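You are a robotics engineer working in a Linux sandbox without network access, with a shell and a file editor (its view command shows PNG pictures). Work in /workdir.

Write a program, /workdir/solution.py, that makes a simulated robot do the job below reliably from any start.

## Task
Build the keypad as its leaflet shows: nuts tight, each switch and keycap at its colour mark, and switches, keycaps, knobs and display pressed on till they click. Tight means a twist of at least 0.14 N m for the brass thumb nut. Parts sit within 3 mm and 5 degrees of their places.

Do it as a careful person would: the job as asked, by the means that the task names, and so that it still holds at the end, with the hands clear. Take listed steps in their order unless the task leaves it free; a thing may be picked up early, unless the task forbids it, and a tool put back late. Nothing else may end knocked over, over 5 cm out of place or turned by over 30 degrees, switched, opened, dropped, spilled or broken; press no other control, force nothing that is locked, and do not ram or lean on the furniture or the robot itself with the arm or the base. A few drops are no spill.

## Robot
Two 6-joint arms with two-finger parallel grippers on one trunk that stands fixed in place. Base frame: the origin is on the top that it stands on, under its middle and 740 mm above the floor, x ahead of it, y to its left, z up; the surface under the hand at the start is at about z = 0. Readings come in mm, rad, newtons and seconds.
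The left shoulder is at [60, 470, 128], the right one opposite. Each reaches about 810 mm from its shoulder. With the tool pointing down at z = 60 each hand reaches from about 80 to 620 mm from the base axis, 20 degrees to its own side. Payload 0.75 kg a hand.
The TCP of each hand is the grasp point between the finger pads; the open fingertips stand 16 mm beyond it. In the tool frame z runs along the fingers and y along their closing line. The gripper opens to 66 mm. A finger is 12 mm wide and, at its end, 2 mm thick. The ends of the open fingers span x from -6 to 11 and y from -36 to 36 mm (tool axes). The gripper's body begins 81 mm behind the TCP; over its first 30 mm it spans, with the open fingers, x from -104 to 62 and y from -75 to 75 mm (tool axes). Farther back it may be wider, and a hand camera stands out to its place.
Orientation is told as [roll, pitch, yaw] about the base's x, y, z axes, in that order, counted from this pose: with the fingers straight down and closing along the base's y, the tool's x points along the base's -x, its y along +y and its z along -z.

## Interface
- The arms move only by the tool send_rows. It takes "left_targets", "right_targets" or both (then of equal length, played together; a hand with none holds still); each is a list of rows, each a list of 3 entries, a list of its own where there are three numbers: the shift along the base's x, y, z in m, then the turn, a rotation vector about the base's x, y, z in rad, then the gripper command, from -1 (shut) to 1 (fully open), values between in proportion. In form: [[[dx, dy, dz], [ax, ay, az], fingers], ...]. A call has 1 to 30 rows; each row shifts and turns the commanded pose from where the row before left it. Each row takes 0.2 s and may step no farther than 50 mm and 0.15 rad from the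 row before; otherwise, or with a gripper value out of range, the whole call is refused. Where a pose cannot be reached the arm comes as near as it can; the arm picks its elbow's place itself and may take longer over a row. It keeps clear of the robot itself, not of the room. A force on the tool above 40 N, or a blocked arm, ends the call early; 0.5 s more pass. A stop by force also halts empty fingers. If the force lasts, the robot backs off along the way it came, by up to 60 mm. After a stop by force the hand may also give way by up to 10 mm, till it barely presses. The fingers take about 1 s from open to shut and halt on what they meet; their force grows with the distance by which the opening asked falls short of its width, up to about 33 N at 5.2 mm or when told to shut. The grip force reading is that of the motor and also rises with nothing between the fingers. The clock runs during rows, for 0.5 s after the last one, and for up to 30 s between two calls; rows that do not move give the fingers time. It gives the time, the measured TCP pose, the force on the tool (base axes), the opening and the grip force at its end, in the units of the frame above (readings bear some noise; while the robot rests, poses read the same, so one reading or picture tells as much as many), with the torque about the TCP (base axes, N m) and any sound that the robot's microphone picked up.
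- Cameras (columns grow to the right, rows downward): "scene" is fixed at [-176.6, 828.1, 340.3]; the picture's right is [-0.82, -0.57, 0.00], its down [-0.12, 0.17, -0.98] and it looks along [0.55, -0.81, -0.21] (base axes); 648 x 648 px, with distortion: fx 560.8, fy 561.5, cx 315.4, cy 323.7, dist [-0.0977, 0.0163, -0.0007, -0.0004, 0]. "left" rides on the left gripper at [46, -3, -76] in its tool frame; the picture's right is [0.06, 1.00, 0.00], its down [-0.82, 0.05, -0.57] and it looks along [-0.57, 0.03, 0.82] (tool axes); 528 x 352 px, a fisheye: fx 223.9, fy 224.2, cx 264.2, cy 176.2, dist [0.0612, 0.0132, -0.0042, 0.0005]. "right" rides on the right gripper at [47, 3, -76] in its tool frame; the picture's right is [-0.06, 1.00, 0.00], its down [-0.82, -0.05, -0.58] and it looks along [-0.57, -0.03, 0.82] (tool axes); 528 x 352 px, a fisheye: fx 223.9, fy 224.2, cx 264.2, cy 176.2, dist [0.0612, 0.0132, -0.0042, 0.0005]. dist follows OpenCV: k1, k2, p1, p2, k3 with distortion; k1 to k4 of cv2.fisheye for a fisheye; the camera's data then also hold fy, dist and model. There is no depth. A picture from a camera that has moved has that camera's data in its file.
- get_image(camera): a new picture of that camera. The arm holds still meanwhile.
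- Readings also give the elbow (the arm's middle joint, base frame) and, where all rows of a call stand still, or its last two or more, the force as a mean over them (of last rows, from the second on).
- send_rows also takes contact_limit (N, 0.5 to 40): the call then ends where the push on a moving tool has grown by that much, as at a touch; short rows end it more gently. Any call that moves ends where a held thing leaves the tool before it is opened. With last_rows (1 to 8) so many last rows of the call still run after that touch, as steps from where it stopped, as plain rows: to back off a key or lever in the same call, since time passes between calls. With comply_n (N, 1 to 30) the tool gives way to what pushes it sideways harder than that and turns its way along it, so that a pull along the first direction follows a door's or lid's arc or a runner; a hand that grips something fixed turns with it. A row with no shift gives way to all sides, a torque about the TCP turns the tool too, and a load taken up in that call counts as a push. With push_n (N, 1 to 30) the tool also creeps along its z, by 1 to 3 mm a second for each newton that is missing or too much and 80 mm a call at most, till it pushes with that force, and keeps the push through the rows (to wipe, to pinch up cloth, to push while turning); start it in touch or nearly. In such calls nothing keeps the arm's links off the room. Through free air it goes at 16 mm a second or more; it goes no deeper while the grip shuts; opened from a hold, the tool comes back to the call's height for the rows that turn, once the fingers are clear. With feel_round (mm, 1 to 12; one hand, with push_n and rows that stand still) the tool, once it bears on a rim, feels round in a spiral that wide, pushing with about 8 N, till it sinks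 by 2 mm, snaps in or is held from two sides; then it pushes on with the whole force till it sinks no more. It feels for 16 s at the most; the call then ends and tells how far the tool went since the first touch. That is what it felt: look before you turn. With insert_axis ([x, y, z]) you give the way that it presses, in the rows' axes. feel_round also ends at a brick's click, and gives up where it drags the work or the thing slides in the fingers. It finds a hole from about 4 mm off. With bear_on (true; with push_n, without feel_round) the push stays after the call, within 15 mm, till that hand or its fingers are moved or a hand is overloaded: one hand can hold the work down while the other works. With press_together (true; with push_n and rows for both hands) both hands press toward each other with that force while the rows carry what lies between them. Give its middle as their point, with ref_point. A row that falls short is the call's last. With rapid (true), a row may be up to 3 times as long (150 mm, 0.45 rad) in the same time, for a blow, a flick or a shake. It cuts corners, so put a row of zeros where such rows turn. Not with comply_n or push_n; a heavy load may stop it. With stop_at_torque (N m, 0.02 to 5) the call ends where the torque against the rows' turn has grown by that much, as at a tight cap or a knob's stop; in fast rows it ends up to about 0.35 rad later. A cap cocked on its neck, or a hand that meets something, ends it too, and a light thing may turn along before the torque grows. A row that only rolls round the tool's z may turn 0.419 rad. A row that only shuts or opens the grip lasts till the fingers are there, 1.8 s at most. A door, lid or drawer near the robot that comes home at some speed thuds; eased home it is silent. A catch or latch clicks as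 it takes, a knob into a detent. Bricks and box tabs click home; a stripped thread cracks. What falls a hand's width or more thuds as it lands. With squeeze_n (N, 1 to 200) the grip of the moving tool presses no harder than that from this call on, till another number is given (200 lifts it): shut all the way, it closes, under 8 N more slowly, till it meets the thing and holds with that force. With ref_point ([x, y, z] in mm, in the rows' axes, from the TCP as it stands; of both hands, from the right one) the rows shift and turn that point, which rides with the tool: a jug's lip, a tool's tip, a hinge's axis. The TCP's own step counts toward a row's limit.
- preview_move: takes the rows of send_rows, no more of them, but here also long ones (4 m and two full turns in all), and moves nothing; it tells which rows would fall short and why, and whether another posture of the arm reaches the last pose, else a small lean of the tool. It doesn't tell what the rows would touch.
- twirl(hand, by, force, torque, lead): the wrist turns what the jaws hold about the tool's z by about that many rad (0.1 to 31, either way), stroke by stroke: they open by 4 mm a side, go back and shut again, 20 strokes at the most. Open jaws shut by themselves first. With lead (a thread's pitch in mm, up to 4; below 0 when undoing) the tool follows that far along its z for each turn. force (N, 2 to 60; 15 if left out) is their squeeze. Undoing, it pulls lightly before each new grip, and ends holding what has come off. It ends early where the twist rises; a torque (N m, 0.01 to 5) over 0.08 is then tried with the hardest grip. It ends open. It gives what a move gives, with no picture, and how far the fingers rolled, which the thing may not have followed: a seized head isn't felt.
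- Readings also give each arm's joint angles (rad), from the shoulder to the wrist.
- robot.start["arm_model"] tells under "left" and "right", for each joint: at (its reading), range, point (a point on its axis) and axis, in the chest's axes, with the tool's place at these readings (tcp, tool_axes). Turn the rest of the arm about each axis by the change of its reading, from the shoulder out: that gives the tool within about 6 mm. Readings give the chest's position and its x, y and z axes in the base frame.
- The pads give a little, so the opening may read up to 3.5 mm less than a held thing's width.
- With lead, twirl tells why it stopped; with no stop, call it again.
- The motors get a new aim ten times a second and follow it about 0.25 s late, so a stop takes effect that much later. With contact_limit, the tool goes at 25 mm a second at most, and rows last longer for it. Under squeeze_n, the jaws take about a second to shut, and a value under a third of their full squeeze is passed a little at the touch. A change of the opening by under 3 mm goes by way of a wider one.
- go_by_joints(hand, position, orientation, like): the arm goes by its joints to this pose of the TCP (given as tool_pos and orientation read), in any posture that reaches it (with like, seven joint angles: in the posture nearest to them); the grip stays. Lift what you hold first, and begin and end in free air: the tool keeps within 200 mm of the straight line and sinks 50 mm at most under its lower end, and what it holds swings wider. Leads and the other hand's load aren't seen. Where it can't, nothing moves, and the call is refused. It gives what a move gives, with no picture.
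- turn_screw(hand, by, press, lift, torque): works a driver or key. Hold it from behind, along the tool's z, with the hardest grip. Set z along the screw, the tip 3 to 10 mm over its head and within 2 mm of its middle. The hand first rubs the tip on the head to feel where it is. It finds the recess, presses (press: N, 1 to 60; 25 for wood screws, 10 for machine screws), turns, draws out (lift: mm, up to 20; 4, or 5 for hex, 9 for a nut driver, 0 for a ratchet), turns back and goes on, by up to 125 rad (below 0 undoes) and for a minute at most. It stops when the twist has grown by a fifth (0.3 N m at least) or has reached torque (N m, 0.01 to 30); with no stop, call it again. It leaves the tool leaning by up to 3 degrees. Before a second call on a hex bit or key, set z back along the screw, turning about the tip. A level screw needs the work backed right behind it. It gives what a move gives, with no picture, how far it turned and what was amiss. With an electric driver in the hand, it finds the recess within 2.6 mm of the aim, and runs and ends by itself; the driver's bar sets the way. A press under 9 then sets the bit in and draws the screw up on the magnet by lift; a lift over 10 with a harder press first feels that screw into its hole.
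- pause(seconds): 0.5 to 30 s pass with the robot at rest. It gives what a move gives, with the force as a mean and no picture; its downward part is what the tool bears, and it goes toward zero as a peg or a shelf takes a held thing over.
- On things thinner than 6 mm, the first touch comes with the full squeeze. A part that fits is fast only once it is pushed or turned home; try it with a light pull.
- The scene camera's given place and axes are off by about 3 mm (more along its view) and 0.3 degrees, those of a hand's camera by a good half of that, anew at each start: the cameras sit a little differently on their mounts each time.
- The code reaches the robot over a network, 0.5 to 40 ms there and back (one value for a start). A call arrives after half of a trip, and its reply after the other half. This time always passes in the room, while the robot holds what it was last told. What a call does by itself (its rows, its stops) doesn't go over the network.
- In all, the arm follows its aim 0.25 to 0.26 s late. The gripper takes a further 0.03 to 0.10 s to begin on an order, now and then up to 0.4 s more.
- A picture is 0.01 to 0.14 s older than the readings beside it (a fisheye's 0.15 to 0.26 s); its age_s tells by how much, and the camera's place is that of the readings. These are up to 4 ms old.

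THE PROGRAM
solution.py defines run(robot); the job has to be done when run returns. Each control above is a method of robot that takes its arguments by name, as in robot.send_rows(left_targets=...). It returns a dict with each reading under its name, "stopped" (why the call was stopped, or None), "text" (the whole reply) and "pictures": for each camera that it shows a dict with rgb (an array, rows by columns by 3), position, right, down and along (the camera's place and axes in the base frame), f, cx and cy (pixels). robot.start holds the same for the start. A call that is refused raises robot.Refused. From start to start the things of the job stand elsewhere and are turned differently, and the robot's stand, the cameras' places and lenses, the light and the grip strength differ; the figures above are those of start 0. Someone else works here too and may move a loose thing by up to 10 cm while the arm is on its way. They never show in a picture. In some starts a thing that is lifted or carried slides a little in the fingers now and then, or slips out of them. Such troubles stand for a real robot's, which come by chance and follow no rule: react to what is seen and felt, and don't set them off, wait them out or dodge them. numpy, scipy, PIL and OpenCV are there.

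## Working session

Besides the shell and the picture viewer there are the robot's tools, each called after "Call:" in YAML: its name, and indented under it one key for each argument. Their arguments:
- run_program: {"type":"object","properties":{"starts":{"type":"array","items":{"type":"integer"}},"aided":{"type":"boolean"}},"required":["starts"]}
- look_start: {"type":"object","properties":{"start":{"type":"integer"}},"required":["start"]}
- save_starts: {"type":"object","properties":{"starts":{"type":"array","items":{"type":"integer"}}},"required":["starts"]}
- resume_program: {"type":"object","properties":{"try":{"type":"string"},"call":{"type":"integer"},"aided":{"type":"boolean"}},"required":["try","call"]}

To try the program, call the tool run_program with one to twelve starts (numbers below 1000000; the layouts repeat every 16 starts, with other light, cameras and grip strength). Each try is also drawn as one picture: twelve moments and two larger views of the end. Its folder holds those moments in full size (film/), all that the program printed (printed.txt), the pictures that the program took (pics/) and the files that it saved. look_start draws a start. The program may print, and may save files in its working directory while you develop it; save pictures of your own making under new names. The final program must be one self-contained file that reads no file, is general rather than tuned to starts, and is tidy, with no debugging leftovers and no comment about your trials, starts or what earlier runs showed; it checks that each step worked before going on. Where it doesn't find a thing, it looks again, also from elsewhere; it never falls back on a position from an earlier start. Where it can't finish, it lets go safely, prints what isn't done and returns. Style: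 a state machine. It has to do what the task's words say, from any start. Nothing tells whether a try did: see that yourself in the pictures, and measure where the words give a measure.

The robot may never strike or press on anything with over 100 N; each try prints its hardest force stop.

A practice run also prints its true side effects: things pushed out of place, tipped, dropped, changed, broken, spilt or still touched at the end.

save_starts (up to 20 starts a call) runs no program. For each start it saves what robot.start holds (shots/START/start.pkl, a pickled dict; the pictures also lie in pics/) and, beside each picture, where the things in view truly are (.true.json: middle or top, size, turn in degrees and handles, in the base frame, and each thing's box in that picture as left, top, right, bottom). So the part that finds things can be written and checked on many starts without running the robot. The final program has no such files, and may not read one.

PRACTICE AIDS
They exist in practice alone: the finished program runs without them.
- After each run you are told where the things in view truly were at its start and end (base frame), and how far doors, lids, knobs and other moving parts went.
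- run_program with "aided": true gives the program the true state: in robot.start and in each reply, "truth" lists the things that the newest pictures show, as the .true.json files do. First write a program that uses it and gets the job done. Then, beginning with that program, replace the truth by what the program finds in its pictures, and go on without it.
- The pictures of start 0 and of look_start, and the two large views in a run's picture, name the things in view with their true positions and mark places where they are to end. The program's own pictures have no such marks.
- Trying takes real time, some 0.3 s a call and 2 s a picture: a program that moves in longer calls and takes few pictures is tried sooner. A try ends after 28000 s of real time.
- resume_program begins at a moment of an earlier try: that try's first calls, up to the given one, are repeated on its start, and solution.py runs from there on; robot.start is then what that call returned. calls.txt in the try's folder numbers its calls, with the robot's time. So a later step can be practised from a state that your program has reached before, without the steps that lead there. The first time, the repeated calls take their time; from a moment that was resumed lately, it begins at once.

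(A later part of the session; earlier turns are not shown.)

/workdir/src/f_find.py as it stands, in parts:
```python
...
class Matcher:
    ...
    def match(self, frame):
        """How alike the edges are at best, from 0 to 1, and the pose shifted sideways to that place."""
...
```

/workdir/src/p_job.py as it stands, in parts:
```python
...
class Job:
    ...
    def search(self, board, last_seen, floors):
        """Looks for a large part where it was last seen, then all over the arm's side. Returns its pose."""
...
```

Call:
run_program:
  starts: [63,53,57,59,61,62,52,51,48,58,60,56]
  aided: true

```text
start 63: the program ran to its end; ended at 3037 s after 1691 calls; force stops 0; side effects: none; picture: runs/029_start63/film.png
truly, at the start (base frame, mm): keypad case middle [393.0, 55.0, 19.0], turned 7.0 degrees; keypad circuit board middle [236.0, 290.0, 29.0], turned -90.0 degrees; damper frame middle [317.0, 290.0, 22.0], turned -90.0 degrees; switch plate middle [381.0, 291.0, 21.0], turned -90.0 degrees; brass thumb nut middle [423.0, -119.0, 15.0], turned -171.0 degrees; brass thumb nut middle [452.0, -205.0, 15.0], turned 156.0 degrees; red key switch middle [242.0, -296.0, 15.0], turned -90.0 degrees; brown key switch middle [242.0, -155.0, 15.0], turned -90.0 degrees; blue key switch middle [203.0, -411.0, 15.0], turned -69.0 degrees; white key switch middle [227.0, -260.0, 15.0], turned 91.0 degrees; green key switch middle [206.0, -346.0, 15.0], turned -121.0 degrees; yellow key switch middle [242.0, -202.0, 15.0], turned -90.0 degrees; red keycap middle [335.0, -229.0, 13.0], turned -13.0 degrees; brown keycap middle [297.0, -347.0, 13.0], turned -90.0 degrees; blue keycap middle [296.0, -250.0, 13.0], turned -90.0 degrees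; white keycap middle [271.0, -410.0, 13.0], turned -83.0 degrees
truly, at the end (base frame, mm): keypad case middle [288.0, -34.0, 20.0], turned -50.0 degrees; keypad circuit board middle [287.0, -34.0, 29.0], turned -50.0 degrees; switch plate middle [276.0, -44.0, 26.0], turned -50.0 degrees; brass thumb nut middle [227.0, 14.0, 33.0], turned -42.0 degrees; brass thumb nut middle [326.0, -102.0, 33.0], turned 49.0 degrees; brown key switch middle [280.0, -13.0, 32.0], turned 130.0 degrees; white key switch middle [330.0, -67.0, 29.0], turned 88.0 degrees; yellow key switch middle [307.0, -80.0, 29.0], turned -140.0 degrees; red keycap middle [246.0, -7.0, 38.0], turned 41.0 degrees; brown keycap middle [286.0, -7.0, 30.0], turned -140.0 degrees; blue keycap middle [303.0, -35.0, 32.0], turned -165.0 degrees; white keycap middle [343.0, -67.0, 30.0], turned -176.0 degrees; green keycap middle [272.0, -50.0, 34.0], turned 130.0 degrees; encoder knob middle [446.0, -287.0, 16.0], turned 110.0 degrees; encoder knob middle [395.0, -316.0, 16.0], turned -160.0 degrees; red trackball ball middle [288.0, 516.0, 24.0], turned 5.0 degrees

start 53: the program ran to its end; ended at 2794 s after 1313 calls; force stops 1, the hardest at 44 N; side effects: none; picture: runs/029_start53/film.png
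truly, at the start (base frame, mm): keypad case middle [231.0, -15.0, 20.0], turned 152.0 degrees; keypad circuit board middle [198.0, 290.0, 29.0], turned -90.0 degrees; damper frame middle [279.0, 290.0, 22.0], turned -90.0 degrees; switch plate middle [342.0, 290.0, 21.0], turned -90.0 degrees; brass thumb nut middle [360.0, -168.0, 15.0], turned -109.0 degrees; brass thumb nut middle [411.0, -218.0, 15.0], turned -177.0 degrees; red key switch middle [203.0, -296.0, 15.0], turned -90.0 degrees; brown key switch middle [203.0, -155.0, 15.0], turned -90.0 degrees; blue key switch middle [221.0, -399.0, 15.0], turned 47.0 degrees; white key switch middle [180.0, -265.0, 15.0], turned 8.0 degrees; green key switch middle [195.0, -350.0, 15.0], turned 177.0 degrees; yellow key switch middle [238.0, -185.0, 15.0], turned -106.0 degrees; red keycap middle [298.0, -181.0, 13.0], turned 71.0 degrees; brown keycap middle [257.0, -347.0, 13.0], turned -90.0 degrees; blue keycap middle [257.0, -250.0, 13.0], turned -90.0 degrees; white keycap middle [285.0, -430.0, 9.0], turned -57.0 degrees
truly, at the end (base frame, mm): keypad case middle [281.0, -14.0, 20.0], turned 137.0 degrees; keypad circuit board middle [283.0, -12.0, 29.0], turned 137.0 degrees; switch plate middle [292.0, -3.0, 25.0], turned 137.0 degrees; brass thumb nut middle [347.0, -54.0, 33.0], turned -53.0 degrees; brass thumb nut middle [236.0, 49.0, 33.0], turned 51.0 degrees; brown key switch middle [313.0, -23.0, 29.0], turned -133.0 degrees; red keycap middle [327.0, -36.0, 38.0], turned -43.0 degrees; brown keycap middle [313.0, -23.0, 38.0], turned -133.0 degrees; blue keycap middle [299.0, -10.0, 38.0], turned -133.0 degrees; white keycap middle [285.0, 3.0, 38.0], turned 137.0 degrees; green keycap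 middle [271.0, 16.0, 38.0], turned 47.0 degrees; yellow keycap middle [257.0, 29.0, 38.0], turned 47.0 degrees; encoder knob middle [197.0, 48.0, 36.0], turned -179.0 degrees; encoder knob middle [350.0, -93.0, 36.0], turned 169.0 degrees; display module middle [272.0, -24.0, 26.0], turned 137.0 degrees; red trackball ball middle [253.0, 535.0, 24.0], turned -12.0 degrees

start 57: the program ran to its end; ended at 3106 s after 1650 calls; force stops 0; side effects: none; picture: runs/029_start57/film.png
truly, at the start (base frame, mm): keypad case middle [276.0, 50.0, 19.0], turned -178.0 degrees; keypad circuit board middle [261.0, 281.0, 29.0], turned -90.0 degrees; damper frame middle [342.0, 280.0, 22.0], turned -90.0 degrees; switch plate middle [405.0, 280.0, 21.0], turned -90.0 degrees; brass thumb nut middle [426.0, -167.0, 15.0], turned -129.0 degrees; brass thumb nut middle [433.0, -245.0, 15.0], turned 22.0 degrees; red key switch middle [262.0, -288.0, 15.0], turned 32.0 degrees; brown key switch middle [234.0, -162.0, 15.0], turned 7.0 degrees; blue key switch middle [211.0, -421.0, 15.0], turned 7.0 degrees; white key switch middle [219.0, -271.0, 15.0], turned -134.0 degrees; green key switch middle [250.0, -339.0, 15.0], turned -128.0 degrees; yellow key switch middle [281.0, -211.0, 15.0], turned 93.0 degrees; red keycap middle [330.0, -214.0, 13.0], turned 156.0 degrees; brown keycap middle [316.0, -357.0, 13.0], turned -90.0 degrees; blue keycap middle [317.0, -260.0, 13.0], turned -90.0 degrees; white keycap middle [402.0, -521.0, 5.0], turned 121.0 degrees
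truly, at the end (base frame, mm): keypad case middle [329.0, -8.0, 20.0], turned 157.0 degrees; keypad circuit board middle [330.0, -6.0, 29.0], turned 157.0 degrees; damper frame middle [335.0, 6.0, 23.0], turned 157.0 degrees; switch plate middle [335.0, 6.0, 26.0], turned 157.0 degrees; brass thumb nut middle [405.0, -24.0, 33.0], turned -109.0 degrees; brass thumb nut middle [265.0, 36.0, 33.0], turned 119.0 degrees; blue key switch middle [343.0, 2.0, 29.0], turned 67.0 degrees; white key switch middle [326.0, 9.0, 29.0], turned -113.0 degrees; green key switch middle [308.0, 17.0, 29.0], turned -23.0 degrees; yellow key switch middle [291.0, 24.0, 29.0], turned -114.0 degrees; red keycap middle [379.0, -13.0, 38.0], turned 66.0 degrees; brown keycap middle [356.0, -8.0, 40.0], turned -106.0 degrees; blue keycap middle [343.0, 2.0, 38.0], turned -113.0 degrees; white keycap middle [326.0, 9.0, 38.0], turned 156.0 degrees; green keycap middle [308.0, 17.0, 38.0], turned 67.0 degrees; yellow keycap middle [316.0, -308.0, 13.0], turned -90.0 degrees

start 59: the program ran to its end; ended at 3246 s after 1639 calls; force stops 0; side effects: none; picture: runs/029_start59/film.png
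truly, at the start (base frame, mm): keypad case middle [402.0, -40.0, 20.0], turned -150.0 degrees; keypad circuit board middle [266.0, 287.0, 29.0], turned -90.0 degrees; damper frame middle [347.0, 287.0, 22.0], turned -90.0 degrees; switch plate middle [410.0, 287.0, 21.0], turned -90.0 degrees; brass thumb nut middle [384.0, -168.0, 15.0], turned -90.0 degrees; brass thumb nut middle [377.0, -229.0, 15.0], turned 76.0 degrees; red key switch middle [273.0, -299.0, 15.0], turned -90.0 degrees; brown key switch middle [100.0, -51.0, 7.0], turned -128.0 degrees; blue key switch middle [175.0, -382.0, 7.0], turned -3.0 degrees; white key switch middle [165.0, -185.0, 7.0], turned -78.0 degrees; green key switch middle [36.0, -263.0, 7.0], turned -17.0 degrees; yellow key switch middle [39.0, -140.0, 7.0], turned 6.0 degrees; red keycap middle [327.0, -205.0, 13.0], turned -90.0 degrees; brown keycap middle [307.0, -347.0, 13.0], turned 43.0 degrees; blue keycap middle [327.0, -253.0, 13.0], turned -90.0 degrees; white keycap middle [327.0, -399.0, 13.0], turned -90.0 degrees
truly, at the end (base frame, mm): keypad case middle [332.0, -19.0, 20.0], turned 140.0 degrees; keypad circuit board middle [334.0, -18.0, 29.0], turned 140.0 degrees; damper frame middle [341.0, -7.0, 23.0], turned 140.0 degrees; switch plate middle [342.0, -7.0, 26.0], turned 140.0 degrees; brass thumb nut middle [284.0, 42.0, 33.0], turned -88.0 degrees; brass thumb nut middle [400.0, -57.0, 33.0], turned 134.0 degrees; brown key switch middle [363.0, -26.0, 29.0], turned -131.0 degrees; white key switch middle [334.0, -1.0, 29.0], turned 50.0 degrees; red keycap middle [377.0, -38.0, 38.0], turned -130.0 degrees; brown keycap middle [363.0, -26.0, 38.0], turned -41.0 degrees; blue keycap middle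 [349.0, -14.0, 39.0], turned -131.0 degrees; white keycap middle [334.0, -1.0, 38.0], turned -40.0 degrees; green keycap middle [319.0, 11.0, 38.0], turned -41.0 degrees; yellow keycap middle [305.0, 23.0, 39.0], turned 49.0 degrees; encoder knob middle [385.0, -272.0, 16.0], turned -90.0 degrees; encoder knob middle [385.0, -324.0, 16.0], turned -90.0 degrees

start 61: the program ran to its end; ended at 2538 s after 1574 calls; force stops 0; side effects: none; picture: runs/029_start61/film.png
truly, at the start (base frame, mm): keypad case middle [204.0, -45.0, 19.0], turned -180.0 degrees; keypad circuit board middle [248.0, 290.0, 29.0], turned -90.0 degrees; damper frame middle [329.0, 290.0, 22.0], turned -90.0 degrees; switch plate middle [392.0, 290.0, 21.0], turned -90.0 degrees; brass thumb nut middle [356.0, -130.0, 15.0], turned 153.0 degrees; brass thumb nut middle [365.0, -217.0, 15.0], turned -90.0 degrees; red key switch middle [169.0, -303.0, 8.0], turned 102.0 degrees; brown key switch middle [261.0, -134.0, 15.0], turned 170.0 degrees; blue key switch middle [148.0, -361.0, 7.0], turned -178.0 degrees; white key switch middle [232.0, -248.0, 15.0], turned 27.0 degrees; green key switch middle [228.0, -371.0, 15.0], turned 144.0 degrees; yellow key switch middle [186.0, -179.0, 15.0], turned 111.0 degrees; red keycap middle [307.0, -201.0, 13.0], turned -90.0 degrees; brown keycap middle [283.0, -332.0, 13.0], turned 89.0 degrees; blue keycap middle [307.0, -250.0, 13.0], turned -90.0 degrees; white keycap middle [205.0, -470.0, 5.0], turned -64.0 degrees
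truly, at the end (base frame, mm): keypad case middle [311.0, -11.0, 20.0], turned 149.0 degrees; keypad circuit board middle [312.0, -8.0, 29.0], turned 150.0 degrees; damper frame middle [319.0, 2.0, 23.0], turned 149.0 degrees; switch plate middle [318.0, 3.0, 26.0], turned 149.0 degrees; brass thumb nut middle [253.0, 41.0, 33.0], turned 177.0 degrees; brass thumb nut middle [384.0, -36.0, 33.0], turned -78.0 degrees; brown key switch middle [342.0, -12.0, 29.0], turned 59.0 degrees; blue key switch middle [148.0, -361.0, 7.0], turned -178.0 degrees; yellow key switch middle [277.0, 27.0, 29.0], turned -121.0 degrees; red keycap middle [359.0, -22.0, 38.0], turned -120.0 degrees; brown keycap middle [342.0, -12.0, 38.0], turned 149.0 degrees; blue keycap middle [307.0, -250.0, 13.0], turned -90.0 degrees; white keycap middle [310.0, 7.0, 39.0], turned 60.0 degrees; green keycap middle [293.0, 17.0, 38.0], turned 60.0 degrees; yellow keycap middle [277.0, 27.0, 38.0], turned -120.0 degrees; encoder knob middle [215.0, 32.0, 36.0], turned -103.0 degrees

start 62: the program ran to its end; ended at 656 s after 347 calls; force stops 0; side effects: none; picture: runs/029_start62/film.png
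truly, at the start (base frame, mm): keypad case middle [282.0, -21.0, 19.0], turned 172.0 degrees; keypad circuit board middle [151.0, 175.0, 9.0], turned -90.0 degrees; damper frame middle [329.0, 290.0, 22.0], turned -90.0 degrees; switch plate middle [392.0, 290.0, 21.0], turned -90.0 degrees; brass thumb nut middle [400.0, -176.0, 15.0], turned -178.0 degrees; brass thumb nut middle [365.0, -217.0, 15.0], turned -90.0 degrees; red key switch middle [256.0, -278.0, 15.0], turned 14.0 degrees; brown key switch middle [168.0, -155.0, 8.0], turned 125.0 degrees; blue key switch middle [268.0, -383.0, 15.0], turned -50.0 degrees; white key switch middle [223.0, -249.0, 15.0], turned 19.0 degrees; green key switch middle [122.0, -358.0, 7.0], turned 54.0 degrees; yellow key switch middle [177.0, -215.0, 7.0], turned 161.0 degrees; red keycap middle [327.0, -187.0, 13.0], turned -2.0 degrees; brown keycap middle [307.0, -347.0, 13.0], turned -90.0 degrees; blue keycap middle [307.0, -250.0, 13.0], turned -90.0 degrees; white keycap middle [333.0, -381.0, 13.0], turned -114.0 degrees
truly, at the end (base frame, mm): keypad case middle [325.0, 5.0, 20.0], turned 154.0 degrees; keypad circuit board middle [328.0, 12.0, 36.0], turned 157.0 degrees; damper frame middle [329.0, 290.0, 22.0], turned -90.0 degrees; switch plate middle [392.0, 290.0, 21.0], turned -90.0 degrees; brass thumb nut middle [400.0, -176.0, 15.0], turned -178.0 degrees; brass thumb nut middle [365.0, -217.0, 15.0], turned -90.0 degrees; red key switch middle [211.0, -311.0, 15.0], turned 13.0 degrees; brown key switch middle [168.0, -155.0, 8.0], turned 125.0 degrees; blue key switch middle [268.0, -383.0, 15.0], turned -50.0 degrees; white key switch middle [223.0, -249.0, 15.0], turned 19.0 degrees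; green key switch middle [122.0, -358.0, 7.0], turned 54.0 degrees; yellow key switch middle [177.0, -215.0, 7.0], turned 161.0 degrees; red keycap middle [327.0, -187.0, 13.0], turned -2.0 degrees; brown keycap middle [307.0, -347.0, 13.0], turned -90.0 degrees; blue keycap middle [307.0, -250.0, 13.0], turned -90.0 degrees; white keycap middle [333.0, -381.0, 13.0], turned -114.0 degrees

start 52: the program ran to its end; ended at 2701 s after 1339 calls; force stops 0; side effects: none; picture: runs/029_start52/film.png
truly, at the start (base frame, mm): keypad case middle [289.0, 9.0, 19.0], turned -5.0 degrees; keypad circuit board middle [279.0, 287.0, 29.0], turned -92.0 degrees; damper frame middle [360.0, 284.0, 22.0], turned -92.0 degrees; switch plate middle [423.0, 282.0, 21.0], turned -92.0 degrees; brass thumb nut middle [417.0, -147.0, 15.0], turned 44.0 degrees; brass thumb nut middle [377.0, -224.0, 15.0], turned -92.0 degrees; red key switch middle [235.0, -301.0, 15.0], turned -6.0 degrees; brown key switch middle [221.0, -156.0, 15.0], turned -142.0 degrees; blue key switch middle [212.0, -400.0, 15.0], turned -20.0 degrees; white key switch middle [180.0, -230.0, 7.0], turned -12.0 degrees; green key switch middle [184.0, -349.0, 8.0], turned 97.0 degrees; yellow key switch middle [203.0, -194.0, 15.0], turned -149.0 degrees; red keycap middle [320.0, -206.0, 13.0], turned -92.0 degrees; brown keycap middle [314.0, -352.0, 13.0], turned -92.0 degrees; blue keycap middle [318.0, -255.0, 13.0], turned -92.0 degrees; white keycap middle [277.0, -382.0, 13.0], turned -102.0 degrees
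truly, at the end (base frame, mm): keypad case middle [323.0, -60.0, 20.0], turned -42.0 degrees; keypad circuit board middle [322.0, -61.0, 29.0], turned -42.0 degrees; damper frame middle [313.0, -71.0, 23.0], turned -42.0 degrees; switch plate middle [313.0, -71.0, 25.0], turned -42.0 degrees; brass thumb nut middle [256.0, -21.0, 33.0], turned -88.0 degrees; brass thumb nut middle [370.0, -122.0, 33.0], turned -40.0 degrees; red keycap middle [278.0, -39.0, 38.0], turned 49.0 degrees; brown keycap middle [292.0, -52.0, 38.0], turned -131.0 degrees; blue keycap middle [306.0, -64.0, 38.0], turned -42.0 degrees; white keycap middle [320.0, -77.0, 38.0], turned 138.0 degrees; green keycap middle [335.0, -90.0, 38.0], turned -132.0 degrees; yellow keycap middle [349.0, -103.0, 38.0], turned -42.0 degrees; encoder knob middle [253.0, 18.0, 36.0], turned 45.0 degrees; encoder knob middle [408.0, -120.0, 36.0], turned -87.0 degrees; display module middle [332.0, -50.0, 26.0], turned 139.0 degrees; red trackball ball middle [257.0, 535.0, 24.0], turned 6.0 degrees

start 51: the program ran to its end; ended at 3066 s after 1422 calls; force stops 5, the hardest at 43 N; side effects: none; picture: runs/029_start51/film.png
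truly, at the start (base frame, mm): keypad case middle [427.0, 59.0, 20.0], turned -77.0 degrees; keypad circuit board middle [248.0, 290.0, 29.0], turned -90.0 degrees; damper frame middle [329.0, 290.0, 22.0], turned -90.0 degrees; switch plate middle [392.0, 290.0, 21.0], turned -90.0 degrees; brass thumb nut middle [388.0, -111.0, 15.0], turned 173.0 degrees; brass thumb nut middle [431.0, -200.0, 15.0], turned 64.0 degrees; red key switch middle [267.0, -272.0, 15.0], turned -69.0 degrees; brown key switch middle [234.0, -145.0, 15.0], turned -156.0 degrees; blue key switch middle [253.0, -390.0, 15.0], turned -90.0 degrees; white key switch middle [220.0, -242.0, 15.0], turned -159.0 degrees; green key switch middle [186.0, -335.0, 15.0], turned 176.0 degrees; yellow key switch middle [245.0, -190.0, 15.0], turned 17.0 degrees; red keycap middle [307.0, -201.0, 13.0], turned -90.0 degrees; brown keycap middle [331.0, -355.0, 13.0], turned -91.0 degrees; blue keycap middle [307.0, -250.0, 13.0], turned -90.0 degrees; white keycap middle [288.0, -424.0, 11.0], turned 165.0 degrees
truly, at the end (base frame, mm): keypad case middle [323.0, -10.0, 20.0], turned -27.0 degrees; keypad circuit board middle [321.0, -12.0, 29.0], turned -27.0 degrees; damper frame middle [316.0, -23.0, 23.0], turned -27.0 degrees; switch plate middle [316.0, -23.0, 26.0], turned -27.0 degrees; brass thumb nut middle [248.0, 11.0, 33.0], turned 67.0 degrees; brass thumb nut middle [358.0, -46.0, 30.0], turned -144.0 degrees; red key switch middle [273.0, -1.0, 29.0], turned 63.0 degrees; green key switch middle [341.0, -36.0, 29.0], turned 63.0 degrees; yellow key switch middle [260.0, -228.0, 15.0], turned -1.0 degrees; red keycap middle [273.0, -1.0, 38.0], turned 63.0 degrees; brown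 keycap middle [290.0, -10.0, 38.0], turned 63.0 degrees; blue keycap middle [307.0, -19.0, 38.0], turned 153.0 degrees; white keycap middle [324.0, -27.0, 38.0], turned 62.0 degrees; green keycap middle [308.0, -241.0, 13.0], turned 179.0 degrees; yellow keycap middle [307.0, -298.0, 13.0], turned -90.0 degrees; encoder knob middle [418.0, -306.0, 16.0], turned -137.0 degrees

start 48: the program ran to its end; ended at 2988 s after 1474 calls; force stops 0; side effects: none; picture: runs/029_start48/film.png
truly, at the start (base frame, mm): keypad case middle [257.0, 10.0, 20.0], turned -90.0 degrees; keypad circuit board middle [464.0, 153.0, 17.0], turned 87.0 degrees; damper frame middle [329.0, 290.0, 22.0], turned -90.0 degrees; switch plate middle [392.0, 290.0, 21.0], turned -90.0 degrees; brass thumb nut middle [365.0, -165.0, 15.0], turned -90.0 degrees; brass thumb nut middle [365.0, -217.0, 15.0], turned -90.0 degrees; red key switch middle [136.0, -331.0, 7.0], turned -86.0 degrees; brown key switch middle [165.0, -148.0, 7.0], turned -1.0 degrees; blue key switch middle [208.0, -363.0, 15.0], turned -7.0 degrees; white key switch middle [222.0, -270.0, 15.0], turned -177.0 degrees; green key switch middle [253.0, -343.0, 15.0], turned -90.0 degrees; yellow key switch middle [124.0, -172.0, 7.0], turned -45.0 degrees; red keycap middle [284.0, -199.0, 13.0], turned 176.0 degrees; brown keycap middle [296.0, -340.0, 13.0], turned -124.0 degrees; blue keycap middle [307.0, -250.0, 13.0], turned -90.0 degrees; white keycap middle [323.0, -445.0, 5.0], turned 9.0 degrees
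truly, at the end (base frame, mm): keypad case middle [310.0, -15.0, 20.0], turned -33.0 degrees; keypad circuit board middle [309.0, -16.0, 29.0], turned -33.0 degrees; damper frame middle [302.0, -27.0, 23.0], turned -33.0 degrees; switch plate middle [301.0, -27.0, 26.0], turned -33.0 degrees; brass thumb nut middle [365.0, -69.0, 33.0], turned -74.0 degrees; brass thumb nut middle [238.0, 14.0, 33.0], turned 163.0 degrees; brown key switch middle [278.0, -11.0, 29.0], turned -34.0 degrees; blue key switch middle [351.0, -214.0, 15.0], turned 91.0 degrees; yellow key switch middle [342.0, -53.0, 29.0], turned -123.0 degrees; red keycap middle [262.0, -1.0, 38.0], turned -33.0 degrees; brown keycap middle [293.0, -202.0, 13.0], turned 0.0 degrees; blue keycap middle [307.0, -250.0, 13.0], turned -90.0 degrees; white keycap middle [310.0, -32.0, 38.0], turned -33.0 degrees; green keycap middle [326.0, -42.0, 38.0], turned -123.0 degrees; yellow keycap middle [342.0, -53.0, 38.0], turned 147.0 degrees; encoder knob middle [403.0, -61.0, 36.0], turned -123.0 degrees

start 58: the program ran to its end; ended at 3113 s after 1622 calls; force stops 0; side effects: none; picture: runs/029_start58/film.png
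truly, at the start (base frame, mm): keypad case middle [287.0, 45.0, 20.0], turned -8.0 degrees; keypad circuit board middle [240.0, 290.0, 29.0], turned -90.0 degrees; damper frame middle [321.0, 290.0, 22.0], turned -90.0 degrees; switch plate middle [385.0, 290.0, 21.0], turned -90.0 degrees; brass thumb nut middle [367.0, -104.0, 15.0], turned 89.0 degrees; brass thumb nut middle [419.0, -201.0, 15.0], turned 9.0 degrees; red key switch middle [242.0, -296.0, 15.0], turned -90.0 degrees; brown key switch middle [223.0, -135.0, 15.0], turned 22.0 degrees; blue key switch middle [218.0, -374.0, 15.0], turned 115.0 degrees; white key switch middle [242.0, -249.0, 15.0], turned -90.0 degrees; green key switch middle [242.0, -343.0, 15.0], turned -90.0 degrees; yellow key switch middle [243.0, -202.0, 15.0], turned -90.0 degrees; red keycap middle [329.0, -196.0, 13.0], turned -38.0 degrees; brown keycap middle [282.0, -348.0, 13.0], turned 91.0 degrees; blue keycap middle [315.0, -237.0, 13.0], turned 91.0 degrees; white keycap middle [310.0, -384.0, 13.0], turned 18.0 degrees
truly, at the end (base frame, mm): keypad case middle [287.0, -46.0, 20.0], turned -49.0 degrees; keypad circuit board middle [285.0, -47.0, 29.0], turned -49.0 degrees; switch plate middle [275.0, -56.0, 26.0], turned -49.0 degrees; brass thumb nut middle [225.0, 1.0, 33.0], turned -37.0 degrees; brass thumb nut middle [326.0, -113.0, 33.0], turned 60.0 degrees; red key switch middle [244.0, -20.0, 29.0], turned 39.0 degrees; brown key switch middle [204.0, -86.0, 16.0], turned 59.0 degrees; blue key switch middle [51.0, -47.0, 8.0], turned -146.0 degrees; white key switch middle [235.0, -97.0, 15.0], turned -142.0 degrees; green key switch middle [111.0, -53.0, 8.0], turned 25.0 degrees; yellow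 key switch middle [277.0, -151.0, 15.0], turned -129.0 degrees; red keycap middle [224.0, -71.0, 16.0], turned 58.0 degrees; brown keycap middle [196.0, -81.0, 18.0], turned 149.0 degrees; blue keycap middle [44.0, -53.0, 10.0], turned -144.0 degrees; white keycap middle [148.0, -39.0, 5.0], turned -24.0 degrees; green keycap middle [134.0, -63.0, 5.0], turned -176.0 degrees

start 60: the program ran to its end; ended at 3048 s after 1448 calls; force stops 0; side effects: none; picture: runs/029_start60/film.png
truly, at the start (base frame, mm): keypad case middle [374.0, 2.0, 20.0], turned -10.0 degrees; keypad circuit board middle [248.0, 290.0, 29.0], turned -90.0 degrees; damper frame middle [329.0, 290.0, 22.0], turned -90.0 degrees; switch plate middle [392.0, 290.0, 21.0], turned -90.0 degrees; brass thumb nut middle [394.0, -149.0, 15.0], turned -34.0 degrees; brass thumb nut middle [363.0, -194.0, 15.0], turned -101.0 degrees; red key switch middle [211.0, -283.0, 15.0], turned 177.0 degrees; brown key switch middle [203.0, -132.0, 15.0], turned 27.0 degrees; blue key switch middle [232.0, -419.0, 15.0], turned -116.0 degrees; white key switch middle [200.0, -250.0, 15.0], turned -24.0 degrees; green key switch middle [209.0, -337.0, 15.0], turned -139.0 degrees; yellow key switch middle [173.0, -176.0, 8.0], turned 6.0 degrees; red keycap middle [307.0, -201.0, 13.0], turned -90.0 degrees; brown keycap middle [310.0, -337.0, 13.0], turned -10.0 degrees; blue keycap middle [307.0, -250.0, 13.0], turned -90.0 degrees; white keycap middle [342.0, -442.0, 5.0], turned 149.0 degrees
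truly, at the end (base frame, mm): keypad case middle [312.0, -3.0, 20.0], turned -30.0 degrees; keypad circuit board middle [311.0, -4.0, 29.0], turned -30.0 degrees; switch plate middle [304.0, -16.0, 26.0], turned -30.0 degrees; brass thumb nut middle [370.0, -54.0, 33.0], turned 32.0 degrees; brass thumb nut middle [239.0, 22.0, 33.0], turned 145.0 degrees; brown key switch middle [220.0, -60.0, 16.0], turned 72.0 degrees; blue key switch middle [202.0, -585.0, 7.0], turned 64.0 degrees; white key switch middle [313.0, -20.0, 29.0], turned 150.0 degrees; green key switch middle [329.0, -30.0, 29.0], turned 150.0 degrees; yellow key switch middle [346.0, -39.0, 29.0], turned -30.0 degrees; red keycap middle [263.0, 8.0, 38.0], turned 61.0 degrees; brown keycap middle [211.0, -57.0, 18.0], turned -18.0 degrees; blue keycap middle [307.0, -250.0, 13.0], turned -90.0 degrees; white keycap middle [297.0, 18.0, 26.0], turned -122.0 degrees; green keycap middle [329.0, -30.0, 38.0], turned 60.0 degrees; yellow keycap middle [346.0, -39.0, 38.0], turned -120.0 degrees

start 56: the program ran to its end; ended at 3152 s after 1765 calls; force stops 0; side effects: none; picture: runs/029_start56/film.png
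truly, at the start (base frame, mm): keypad case middle [411.0, 25.0, 20.0], turned 91.0 degrees; keypad circuit board middle [248.0, 290.0, 29.0], turned -90.0 degrees; damper frame middle [329.0, 290.0, 22.0], turned -90.0 degrees; switch plate middle [393.0, 290.0, 21.0], turned -90.0 degrees; brass thumb nut middle [412.0, -149.0, 15.0], turned -32.0 degrees; brass thumb nut middle [389.0, -231.0, 15.0], turned -108.0 degrees; red key switch middle [241.0, -309.0, 15.0], turned -72.0 degrees; brown key switch middle [157.0, -57.0, 7.0], turned -66.0 degrees; blue key switch middle [206.0, -442.0, 7.0], turned -85.0 degrees; white key switch middle [271.0, -253.0, 15.0], turned 30.0 degrees; green key switch middle [250.0, -389.0, 15.0], turned 136.0 degrees; yellow key switch middle [218.0, -160.0, 15.0], turned -57.0 degrees; red keycap middle [287.0, -189.0, 13.0], turned 65.0 degrees; brown keycap middle [307.0, -347.0, 13.0], turned -90.0 degrees; blue keycap middle [341.0, -247.0, 13.0], turned 102.0 degrees; white keycap middle [293.0, -419.0, 13.0], turned -55.0 degrees
truly, at the end (base frame, mm): keypad case middle [308.0, -10.0, 20.0], turned 144.0 degrees; keypad circuit board middle [310.0, -9.0, 29.0], turned 144.0 degrees; damper frame middle [317.0, 2.0, 23.0], turned 144.0 degrees; switch plate middle [316.0, 3.0, 26.0], turned 144.0 degrees; brass thumb nut middle [379.0, -42.0, 33.0], turned 30.0 degrees; brass thumb nut middle [255.0, 47.0, 33.0], turned 134.0 degrees; red key switch middle [355.0, -25.0, 29.0], turned 144.0 degrees; brown key switch middle [339.0, -14.0, 29.0], turned 144.0 degrees; blue key switch middle [324.0, -3.0, 29.0], turned -125.0 degrees; white key switch middle [308.0, 8.0, 29.0], turned 144.0 degrees; green key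 switch middle [293.0, 19.0, 29.0], turned -126.0 degrees; yellow key switch middle [278.0, 30.0, 29.0], turned 54.0 degrees; red keycap middle [355.0, -25.0, 38.0], turned -36.0 degrees; brown keycap middle [339.0, -14.0, 38.0], turned -125.0 degrees; blue keycap middle [324.0, -3.0, 38.0], turned -36.0 degrees; white keycap middle [308.0, 8.0, 38.0], turned 144.0 degrees
```

```bash
cd /workdir; for s in 48 51 52 53 56 57 58 59 60 61 62 63; do echo "== $s: $(grep -c ^DONE runs/029_start$s/log.txt) done; $(tail -2 runs/029_start$s/log.txt | head -1 | cut -c1-100)"; grep ^TROUBLE runs/029_start$s/log.txt | sed 's/TROUBLE the //; s/\(red\|brown\|blue\|white\|green\|yellow\|grey\|purple\|brass\) //' | cut -c1-60 | sort | uniq -c | sort -rn | awk '{$1=$1};1' | tr '\n' ';'; echo " pops $(grep -o pop runs/029_start$s/log.txt | wc -l) setdown $(grep -c ^set_part_down runs/029_start$s/log.txt) slipped $(grep -c 'slipped out' runs/029_start$s/log.txt)"; done
```

```text
== 48: 17 done; not done: blue switch, brown cap, blue cap
6 switch had to be searched for anew;3 cap did not go in;2 right arm was stopped on its way: stopped in row 5 (right ha;1 right arm was stopped on its way: stopped in row 1 (right ha; pops 0 setdown 12 slipped 3
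== 51: 13 done; not done: brass nut, yellow switch, green cap, yellow cap, purple display, grey knob, grey knob
5 switch did not go in;3 nut had to be searched for anew;2 nut is not where it had been;2 nut is not home;2 cap did not go in;1 right arm was stopped on its way: stopped in row 8 (right ha;1 right arm was stopped on its way: stopped in row 17 (right h;1 right arm was stopped on its way: stopped in row 16 (right h;1 right arm was stopped on its way: stopped in row 1 (right ha; pops 1 setdown 14 slipped 4
== 52: 20 done; the keypad is built
4 cap did not go in;1 right arm was stopped on its way: stopped in row 6 (right ha;1 right arm was stopped on its way: stopped in row 3 (right ha;1 right arm was stopped on its way: stopped in row 16 (right h; pops 2 setdown 12 slipped 3
== 53: 20 done; the keypad is built
2 switch is not where it had been;2 cap did not go in;1 switch is no longer in the hand;1 switch had to be searched for anew;1 right arm was stopped on its way: stopped in row 23 (right h;1 right arm was stopped on its way: stopped in row 11 (right h;1 fingers missed the switch;1 fingers missed the cap;1 damper did not go over the studs; pops 2 setdown 6 slipped 3
== 56: 44 done; not done: purple display, grey knob, grey knob, a part that popped out and did not click again
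1 right arm was stopped on its way: stopped in row 5 (right ha;1 right arm was stopped on its way: stopped in row 4 (right ha;1 nut is not tight yet; pops 8 setdown 5 slipped 2
== 57: 41 done; not done: brown switch, brown cap, yellow cap, purple display, grey knob, grey knob, a part that pop
1 switch is not home;1 switch had to be searched for anew;1 right arm was stopped on its way: stopped in row 6 (right ha;1 right arm was stopped on its way: stopped in row 22 (right h;1 right arm was stopped on its way: stopped in row 13 (right h;1 cap is not home; pops 10 setdown 4 slipped 3
== 58: 38 done; not done: white switch, blue switch, blue cap, white cap, yellow switch, purple display, green switc
4 switch is not home;4 knob is not where it had been;3 knob had to be searched for anew;3 cap is not home;1 case was not where it had been; pops 16 setdown 3 slipped 0
== 59: 31 done; not done: purple display, grey knob, grey knob, green cap, green switch, a part that popped out and 
5 case was not where it had been;2 cap did not go in;1 switch is not home;1 right arm was stopped on its way: stopped in row 9 (right ha;1 nut is not where it had been;1 nut is not home;1 nut had to be searched for anew; pops 8 setdown 5 slipped 1
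== 60: 23 done; not done: blue switch, blue cap, brown switch, brown cap, white cap, purple display, grey knob, grey
8 switch had to be searched for anew;5 right hand cannot look at [ 196. -589. 5.];3 display did not go in;2 cap is not home;1 switch is not home;1 right arm was stopped on its way: stopped in row 6 (right ha;1 right arm was stopped on its way: stopped in row 15 (right h; pops 8 setdown 2 slipped 2
== 61: 32 done; not done: blue switch, blue cap, a part that popped out and did not click again
9 TROUBLE there is no way to take hold of the switch;1 right arm was stopped on its way: stopped in row 1 (right ha;1 left arm was stopped on its way: stopped in row 3 (left hand; pops 8 setdown 5 slipped 2
== 62: 0 done; not done: circuit board, damper, switch plate, brass nut, brass nut, red switch, brown switch, blue 
3 fingers missed the circuit board;1 left arm was stopped on its way: stopped in row 5 (left hand;1 left arm was stopped on its way: stopped in row 4 (left hand;1 left arm was stopped on its way: stopped in row 3 (left hand; pops 0 setdown 0 slipped 3
== 63: 47 done; not done: blue switch, blue cap, white switch, white cap, yellow cap, green cap, purple display, gre
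5 case was not where it had been;4 cap is not home;2 switch is not home;1 right arm was stopped on its way: stopped in row 5 (right ha;1 cap is not where it had been; pops 12 setdown 4 slipped 0
```

```bash
cd /workdir; for s in 56 57 58 59 60 61 63 52 53 51; do echo "== $s"; awk '/^[a-z_]+ .* t=/{st=$0; sub(/ cpu.*/,"",st)} /heard.*pop/{print st, "|", $0}' runs/029_start$s/log.txt | cut -c1-130 | head -5; done
```

```text
== 56
press_part red cap #849 t=1630 |   #857 send_rows  | heard: pop
press_part white cap #1167 t=2214 |   #1173 send_rows  | heard: pop
press_from_above blue cap #1225 t=2299 |   #1237 send_rows  | heard: pop
press_from_above brown cap #1248 t=2334 |   #1259 send_rows  | heard: pop
press_from_above white cap #1319 t=2442 |   #1332 send_rows  | heard: pop
== 57
press_part brown cap #850 t=1783 |   #860 send_rows  | heard: pop
press_from_above red cap #886 t=1831 |   #900 send_rows  | heard: pop
press_part blue cap #1045 t=2081 |   #1055 send_rows  | heard: pop
press_from_above white switch #1137 t=2221 |   #1157 send_rows  | heard: pop
align_part green cap #1319 t=2529 |   #1325 send_rows  | heard: pop
== 58
press_part white cap #741 t=1409 |   #744 send_rows  | heard: pop
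align_part purple display #856 t=1653 |   #857 send_rows  | heard: pop, pop
press_from_above blue cap #877 t=1686 |   #888 send_rows  | heard: pop
press_from_above brown cap #897 t=1716 |   #907 send_rows  | heard: pop
press_from_above red cap #918 t=1748 |   #929 send_rows  | heard: pop
== 59
press_part brown cap #1015 t=2105 |   #1018 send_rows  | heard: pop
press_part white cap #1170 t=2463 |   #1178 send_rows  | heard: pop
press_from_above blue cap #1262 t=2614 |   #1274 send_rows  | heard: pop
press_from_above brown cap #1284 t=2647 |   #1296 send_rows  | heard: pop
press_from_above red cap #1307 t=2681 |   #1320 send_rows  | heard: pop
== 60
press_part yellow cap #1124 t=2421 |   #1127 send_rows  | heard: pop
align_part purple display #1149 t=2470 |   #1150 send_rows  | heard: pop, pop, pop
press_from_above yellow cap #1238 t=2678 |   #1247 send_rows  | heard: pop
press_from_above green cap #1257 t=2706 |   #1268 send_rows  | heard: pop
press_from_above red cap #1340 t=2852 |   #1350 send_rows  | heard: pop
== 61
press_part red cap #867 t=1382 |   #873 send_rows  | heard: pop
press_part green cap #1043 t=1719 |   #1049 send_rows  | heard: pop
press_part green cap #1043 t=1719 |   #1053 send_rows  | heard: pop
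press_from_above white cap #1102 t=1798 |   #1113 send_rows  | heard: pop
press_from_above brown cap #1173 t=1903 |   #1187 send_rows  | heard: pop
== 63
press_part brown cap #758 t=1449 |   #766 send_rows  | heard: pop
press_from_above red cap #787 t=1485 |   #797 send_rows  | heard: pop
press_part blue cap #919 t=1687 |   #924 send_rows  | heard: pop
press_part white cap #1050 t=1892 |   #1054 send_rows  | heard: pop
press_from_above blue cap #1104 t=1972 |   #1115 send_rows  | heard: pop
== 52
press_part red cap #801 t=1586 |   #805 send_rows  | heard: pop
press_part green cap #1080 t=2170 |   #1085 send_rows  | heard: pop
== 53
align_part green cap #1156 t=2470 |   #1166 send_rows  | heard: pop
press_part yellow cap #1202 t=2573 |   #1205 send_rows  | heard: pop
== 51
press_part white cap #1325 t=2869 |   #1327 send_rows  | heard: pop
```

```bash
cd /workdir; grep -n -m1 "heard.*pop" runs/029_start56/log.txt; n=$(grep -n -m1 "heard.*pop" runs/029_start56/log.txt | cut -d: -f1); sed -n "$((n-14)),$((n+22))p" runs/029_start56/log.txt | cut -c1-210
```

```text
508:  #857 send_rows  | heard: pop
    land 0 [ 0.1 -1.2  0.9  0.1 -0.   0.2]
    land 1 [-0.5  0.8 -0.6 -0.1  0.3 -0.1]
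  shut 16.2 off [-0.97 -0.06 -0.33 -0.01 -0.   -0.  ]
check_hold red cap #842 t=1615 cpu=169 wall=2698
  hold #844 loose [-1.7 -0.2  2.8 -0.   2.1  0.1] 0.66 taken [-0.7 -0.2  0. ] 0.61 at [ 1.8 -0.2 19.4]
    gain 0.09
align_part red cap #844 t=1619 cpu=169 wall=2706
  case #846 [299.5 -11.7  10.2] [ -0.1  -0.  144.7] by [-0.2  1.   0.6] 0.77 0.49 [102  19] [128  34] newest 0.77
  case #848 [299.4 -11.3  10.4] [ -0.1  -0.1 144.5] by [ 0.4 -0.3  0.2] 0.78 0.46 [222  39] [280  80] newest 0.77
    land 0 [ 0.4  0.3 -0.1 -0.   0.1  0.2]
  hover miss [ 0.4  0.3 -0.1 -0.   0.1  0.2]
press_part red cap #849 t=1630 cpu=170 wall=2724
  #856 send_rows  | heard: snap
    press lightly 11.4 1.0/1 4.0/2 5.1/1 5.9/0 8.5/2 8.8/9 9.7/10
  #857 send_rows  | heard: pop
  pressed 1 [-0.   1.3  0.5]
check_part red cap #859 t=1642 cpu=170 wall=2746
  case #861 [299.5 -11.4  10.3] [ -0.   -0.1 144.5] by [-0.2  0.  -0.1] 0.84 0.46 [166  31] [193  63] newest 0.85
  on seat 1.01 [0.  0.5] red
press_from_above red cap #861 t=1643 cpu=170 wall=2750
    land 0 [ 0.3 -0.4  3.2  0.7 -0.3  0.4]
    land 1 [-1.2  0.1  1.4 -0.3  0.2 -0.2]
    land 2 [ 0.3  0.7 -0.4  0.1 -0.3 -0. ]
    press lightly 0.0 1.5/1 3.2/-1 5.2/1 8.3/-1 8.7/2 8.9/3 10.2/9 10.3/10 10.3/12 10.3/11 10.3/14 10.4/17 10.4/17 10.4/20
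  top press 0 [ 0.7 -2.6 -0.5]
DONE red cap failures 0
  awkward 0.08 goal None None
check_part brown switch #882 t=1676 cpu=170 wall=2805
  case #884 [299.1 -11.1  10.3] [ -0.1  -0.1 144.5] by [ 0.5 -0.  -0. ] 0.80 0.68 [162  44] [198  60] newest 0.80
  on seat 0.92 [0.  0.5] brown
press_from_above brown switch #884 t=1678 cpu=171 wall=2808
    land 0 [-0.5  0.3  1.3  0.  -0.1  0. ]
    press lightly 0.0 0.2/0 3.4/0 4.9/1 6.7/1 8.7/5 8.8/10 8.8/10 8.8/12 8.8/15 8.8/13 8.8/15 8.9/19 8.9/20 8.9/24
  top press 0 [ 0.1 -0.7  0.1]
DONE brown switch failures 2
  awkward 0.09 goal None None
check_part blue switch #903 t=1705 cpu=171 wall=2851
```

```bash
cd /workdir; cat > tmp/pp.py <<'EOF'
import sys,re
for s in sys.argv[2:]:
    print('==',s);cur=[]
    def flush():
        if cur and re.search(sys.argv[1],cur[0]):
            o=[re.sub(r' cpu.*','',cur[0])]
            for l in cur[1:]:
                if 'heard' in l or 'stopped' in l: o.append(re.sub(r' *send_rows +\| (heard: )?',':',l.strip())[:40])
                elif 'press lightly' in l: o.append('['+' '.join(l.split()[3:][-5:])+']')
                elif re.match(r'  (pressed|top press|felt round)',l): o.append(re.sub(r' +',' ',l.strip()))
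            print(' '.join(o).replace('press_from_above','TOP').replace('press_part ',''))
    for l in open(f'/workdir/runs/{s}/log.txt'):
        if re.match(r'[a-z_]+ .* t=',l): flush();cur=[l.strip()]
        else: cur.append(l)
    flush()
EOF
python3 tmp/pp.py 'press.*cap' 029_start56 029_start61 029_start52 | cut -c1-175
```

```text
== 029_start56
red cap #849 t=1630 #856:snap [5.1/1 5.9/0 8.5/2 8.8/9 9.7/10] #857:pop pressed 1 [-0. 1.3 0.5]
TOP red cap #861 t=1643 [10.3/11 10.3/14 10.4/17 10.4/17 10.4/20] top press 0 [ 0.7 -2.6 -0.5]
brown cap #1017 t=1893 #1024:snap [5.6/0 6.5/1 7.7/3 7.8/7 8.6/11] pressed 1 [0.1 0.5 0.8]
blue cap #1130 t=2141 #1136:snap [6.4/1 8.7/-0 10.2/5 11.4/7 11.5/10] pressed 1 [-0.4 -0. 0. ]
white cap #1167 t=2214 #1173:pop #1174:snap #1175:snap [5.9/1 6.5/2 7.8/4 9.2/9 10.1/13] pressed 2 [0.7 0.3 1.3]
TOP blue cap #1225 t=2299 #1237:pop [10.1/13 10.2/13 10.2/16 10.2/17 10.5/19] top press 0 [ 0.7 -2.5 -0.3]
TOP brown cap #1248 t=2334 #1259:pop [12.8/12 12.8/14 12.8/14 12.9/17 12.8/18] top press 0 [ 0.8 -2.2 -0.9]
TOP red cap #1270 t=2365 [11.5/14 11.5/16 11.5/16 11.6/18 11.6/20] top press 0 [ 0.5 -2. -0.4]
TOP blue cap #1294 t=2401 [11.7/13 11.8/15 11.8/17 11.8/18 11.9/20] top press 0 [ 0.9 -1.5 -0.8]
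TOP white cap #1319 t=2442 #1332:pop [12.3/14 12.4/13 12.4/14 12.4/16 12.4/19] top press 0 [-1.1 0.6 -1.2]
TOP blue cap #1387 t=2548 [9.7/11 9.8/14 9.7/16 9.8/17 9.8/18] top press 0 [ 0. -2.2 -0.4]
TOP brown cap #1410 t=2583 [8.4/9 8.5/13 8.5/16 8.5/17 8.5/18] top press 0 [ 0.4 -1.5 -0.7]
TOP red cap #1432 t=2617 [8.6/11 8.6/13 8.6/12 8.6/14 8.7/18] top press 0 [ 1.3 -2.3 -0.5]
green cap #1471 t=2687 #1478:snap [7.3/4 7.4/9 8.3/9 8.3/8 8.4/14] #1481:pop pressed 1 [0.8 0.7 2.3]
TOP green cap #1485 t=2703 [6.7/15 6.7/14 6.7/14 6.8/18 6.7/20] top press 0 [-0.5 3.2 -4.1]
TOP white cap #1533 t=2773 [7.2/12 7.2/14 7.2/14 7.2/16 7.2/18] top press 0 [ 0.1 4.2 -1.3]
TOP blue cap #1555 t=2812 [10.3/13 10.4/16 10.4/17 10.4/17 10.4/19] top press 0 [-0.1 -0.5 -0.5]
TOP brown cap #1577 t=2843 [12.7/11 12.7/14 12.7/18 12.7/18 12.8/19] top press 0 [ 1.3 0.1 -0.5]
TOP red cap #1601 t=2880 [6.5/10 6.5/14 6.6/14 6.6/17 6.6/19] top press 0 [ 0.4 -2.5 -2.1]
yellow cap #1642 t=2957 #1646:snap #1648:snap [5.2/-0 6.7/1 8.0/4 8.2/9 9.2/11] pressed 2 [ 0.9 -0.3 0.9]
TOP green cap #1653 t=2970 [9.8/12 9.8/14 9.7/15 9.8/16 9.8/18] top press 0 [-1.1 0.3 -1. ]
TOP white cap #1675 t=3004 [9.8/11 9.8/14 9.8/16 9.9/17 9.8/20] top press 0 [-1.1 1.4 -1.4]
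TOP blue cap #1697 t=3042 [12.2/12 12.3/12 12.6/16 12.7/15 12.8/18] top press 0 [ 1.2 -1.5 -0.1]
TOP brown cap #1719 t=3076 [8.7/12 8.7/11 8.8/14 8.9/16 8.8/19] top press 0 [ 0.8 -2.1 -0.4]
TOP red cap #1741 t=3110 [8.9/14 8.9/12 9.0/15 9.0/18 9.0/18] top press 0 [ 0.6 -2.4 -0.7]
== 029_start61
red cap #867 t=1382 #873:pop #874:snap #876:snap [8.1/0 9.4/3 10.3/4 10.5/9 11.3/10] pressed 2 [-1.5 2.1 -1.8]
brown cap #952 t=1549 #961:snap [6.5/7 6.7/8 6.6/7 6.6/9 7.6/12] pressed 1 [-0.5 1.4 1.6]
white cap #1011 t=1662 [6.3/1 6.8/5 6.9/6 7.0/8 7.1/10] pressed 0 [0.5 1.3 4.7] #1021:the right tool went since the firs felt round 1 [ 0.8 -0.4 1.7]
green cap #1043 t=1719 #1049:pop #1050:snap #1052:snap [8.2/-0 9.7/1 11.3/5 11.5/8 12.2/9] #1053:pop pressed 2 [ 1.7 0.7 -0. ]
TOP green cap #1057 t=1735 [8.6/13 8.6/15 8.7/16 8.7/17 8.4/20] top press 0 [-0.4 3. -2.3]
TOP white cap #1102 t=1798 #1113:pop [10.2/13 10.3/14 10.3/14 10.3/17 10.1/19] top press 0 [-0.6 1.9 -2.1]
TOP green cap #1124 t=1828 [10.4/15 10.5/15 10.6/15 10.6/16 10.2/20] top press 0 [-1.4 2.4 -2.9]
TOP brown cap #1173 t=1903 #1187:pop [10.2/13 10.2/11 10.2/14 10.2/17 10.3/19] top press 0 [ 1.1 -2.3 -3.1]
TOP red cap #1196 t=1936 #1205:pop [6.8/15 6.8/14 6.8/17 6.9/18 6.9/19] top press 0 [ 0.3 -0.7 -2.1]
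TOP brown cap #1217 t=1966 [5.7/13 5.6/16 5.7/15 5.7/18 5.7/21] top press 0 [ 1.1 -3. -2.1]
TOP white cap #1239 t=2003 [6.2/13 6.2/16 6.2/18 6.3/18 6.3/19] top press 0 [ 0.1 2.5 -4.7]
TOP green cap #1262 t=2036 [9.3/15 9.3/16 9.2/18 9.3/18 9.4/21] top press 0 [-1.1 2.5 -2. ]
yellow cap #1326 t=2143 #1336:snap [12.0/10 12.0/8 12.0/11 12.1/13 12.1/17] #1341:pop pressed 1 [ 2. 0.5 -0.2]
TOP yellow cap #1345 t=2164 [8.2/15 8.1/17 8.3/16 8.3/18 8.2/22] top press 0 [-1. 3.2 -3.3]
TOP green cap #1369 t=2198 [6.7/9 6.7/11 6.7/14 6.7/16 6.7/18] top press 0 [-1.7 3.1 -2.4]
TOP white cap #1390 t=2228 [8.0/14 8.0/15 8.0/16 8.1/18 8.2/18] top press 0 [-0.8 1.6 -1.7]
TOP brown cap #1413 t=2265 [9.2/12 9.2/16 9.2/17 9.0/17 8.9/20] top press 0 [ 0.6 -1.7 -1.6]
TOP red cap #1437 t=2301 [8.8/12 8.8/14 8.8/17 8.9/16 8.9/18] top press 0 [ 1.5 -1.3 -2.4]
== 029_start52
red cap #801 t=1586 #805:pop #806:snap #808:snap [8.1/0 9.1/1 10.1/2 10.3/7 11.4/10] pressed 2 [-1.8 0.3 -1.5]
brown cap #854 t=1695 [1.7/-0 3.9/1 5.1/3 5.3/8 5.6/10] pressed 0 [-0.2 0.7 3.8] felt round 0 [-1.3 -0.6 3.5]
brown cap #871 t=1737 [5.6/-1 6.3/4 6.5/8 6.6/7 6.7/11] pressed 0 [0. 0.2 3.7] felt round 0 [-1.1 2.1 3.4]
brown cap #998 t=2030 #1004:snap [7.0/-0 8.0/0 9.9/2 10.1/7 11.4/11] pressed 1 [-2. 0.3 -1.8]
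blue cap #1025 t=2074 #1031:snap [5.1/0 7.8/3 8.0/5 8.0/9 8.8/11] pressed 1 [-0.2 0. 1.7]
white cap #1055 t=2125 #1059:snap [2.5/0 5.6/1 7.4/0 8.7/7] pressed 1 [0.3 0.1 1.5]
green cap #1080 t=2170 #1085:pop #1086:snap, snap [5.1/2 8.1/1 8.8/5 11.6/3 12.5/10] pressed 2 [ 1.4 0.3 -1.6]
yellow cap #1129 t=2263 [2.9/1 5.5/2 5.7/7 5.8/10] pressed 0 [-0.1 1.1 4.1] felt round 0 [-0.7 2.2 4.1]
yellow cap #1145 t=2303 [4.0/-0 6.6/2 7.2/6 7.1/9 7.2/12] pressed 0 [0.1 1. 1.9] felt round 0 [-0.1 1.8 2. ]
yellow cap #1238 t=2517 #1243:snap [3.1/1 5.9/-0 7.7/2 8.0/7 8.9/11] pressed 1 [0. 0.1 1.4]
```

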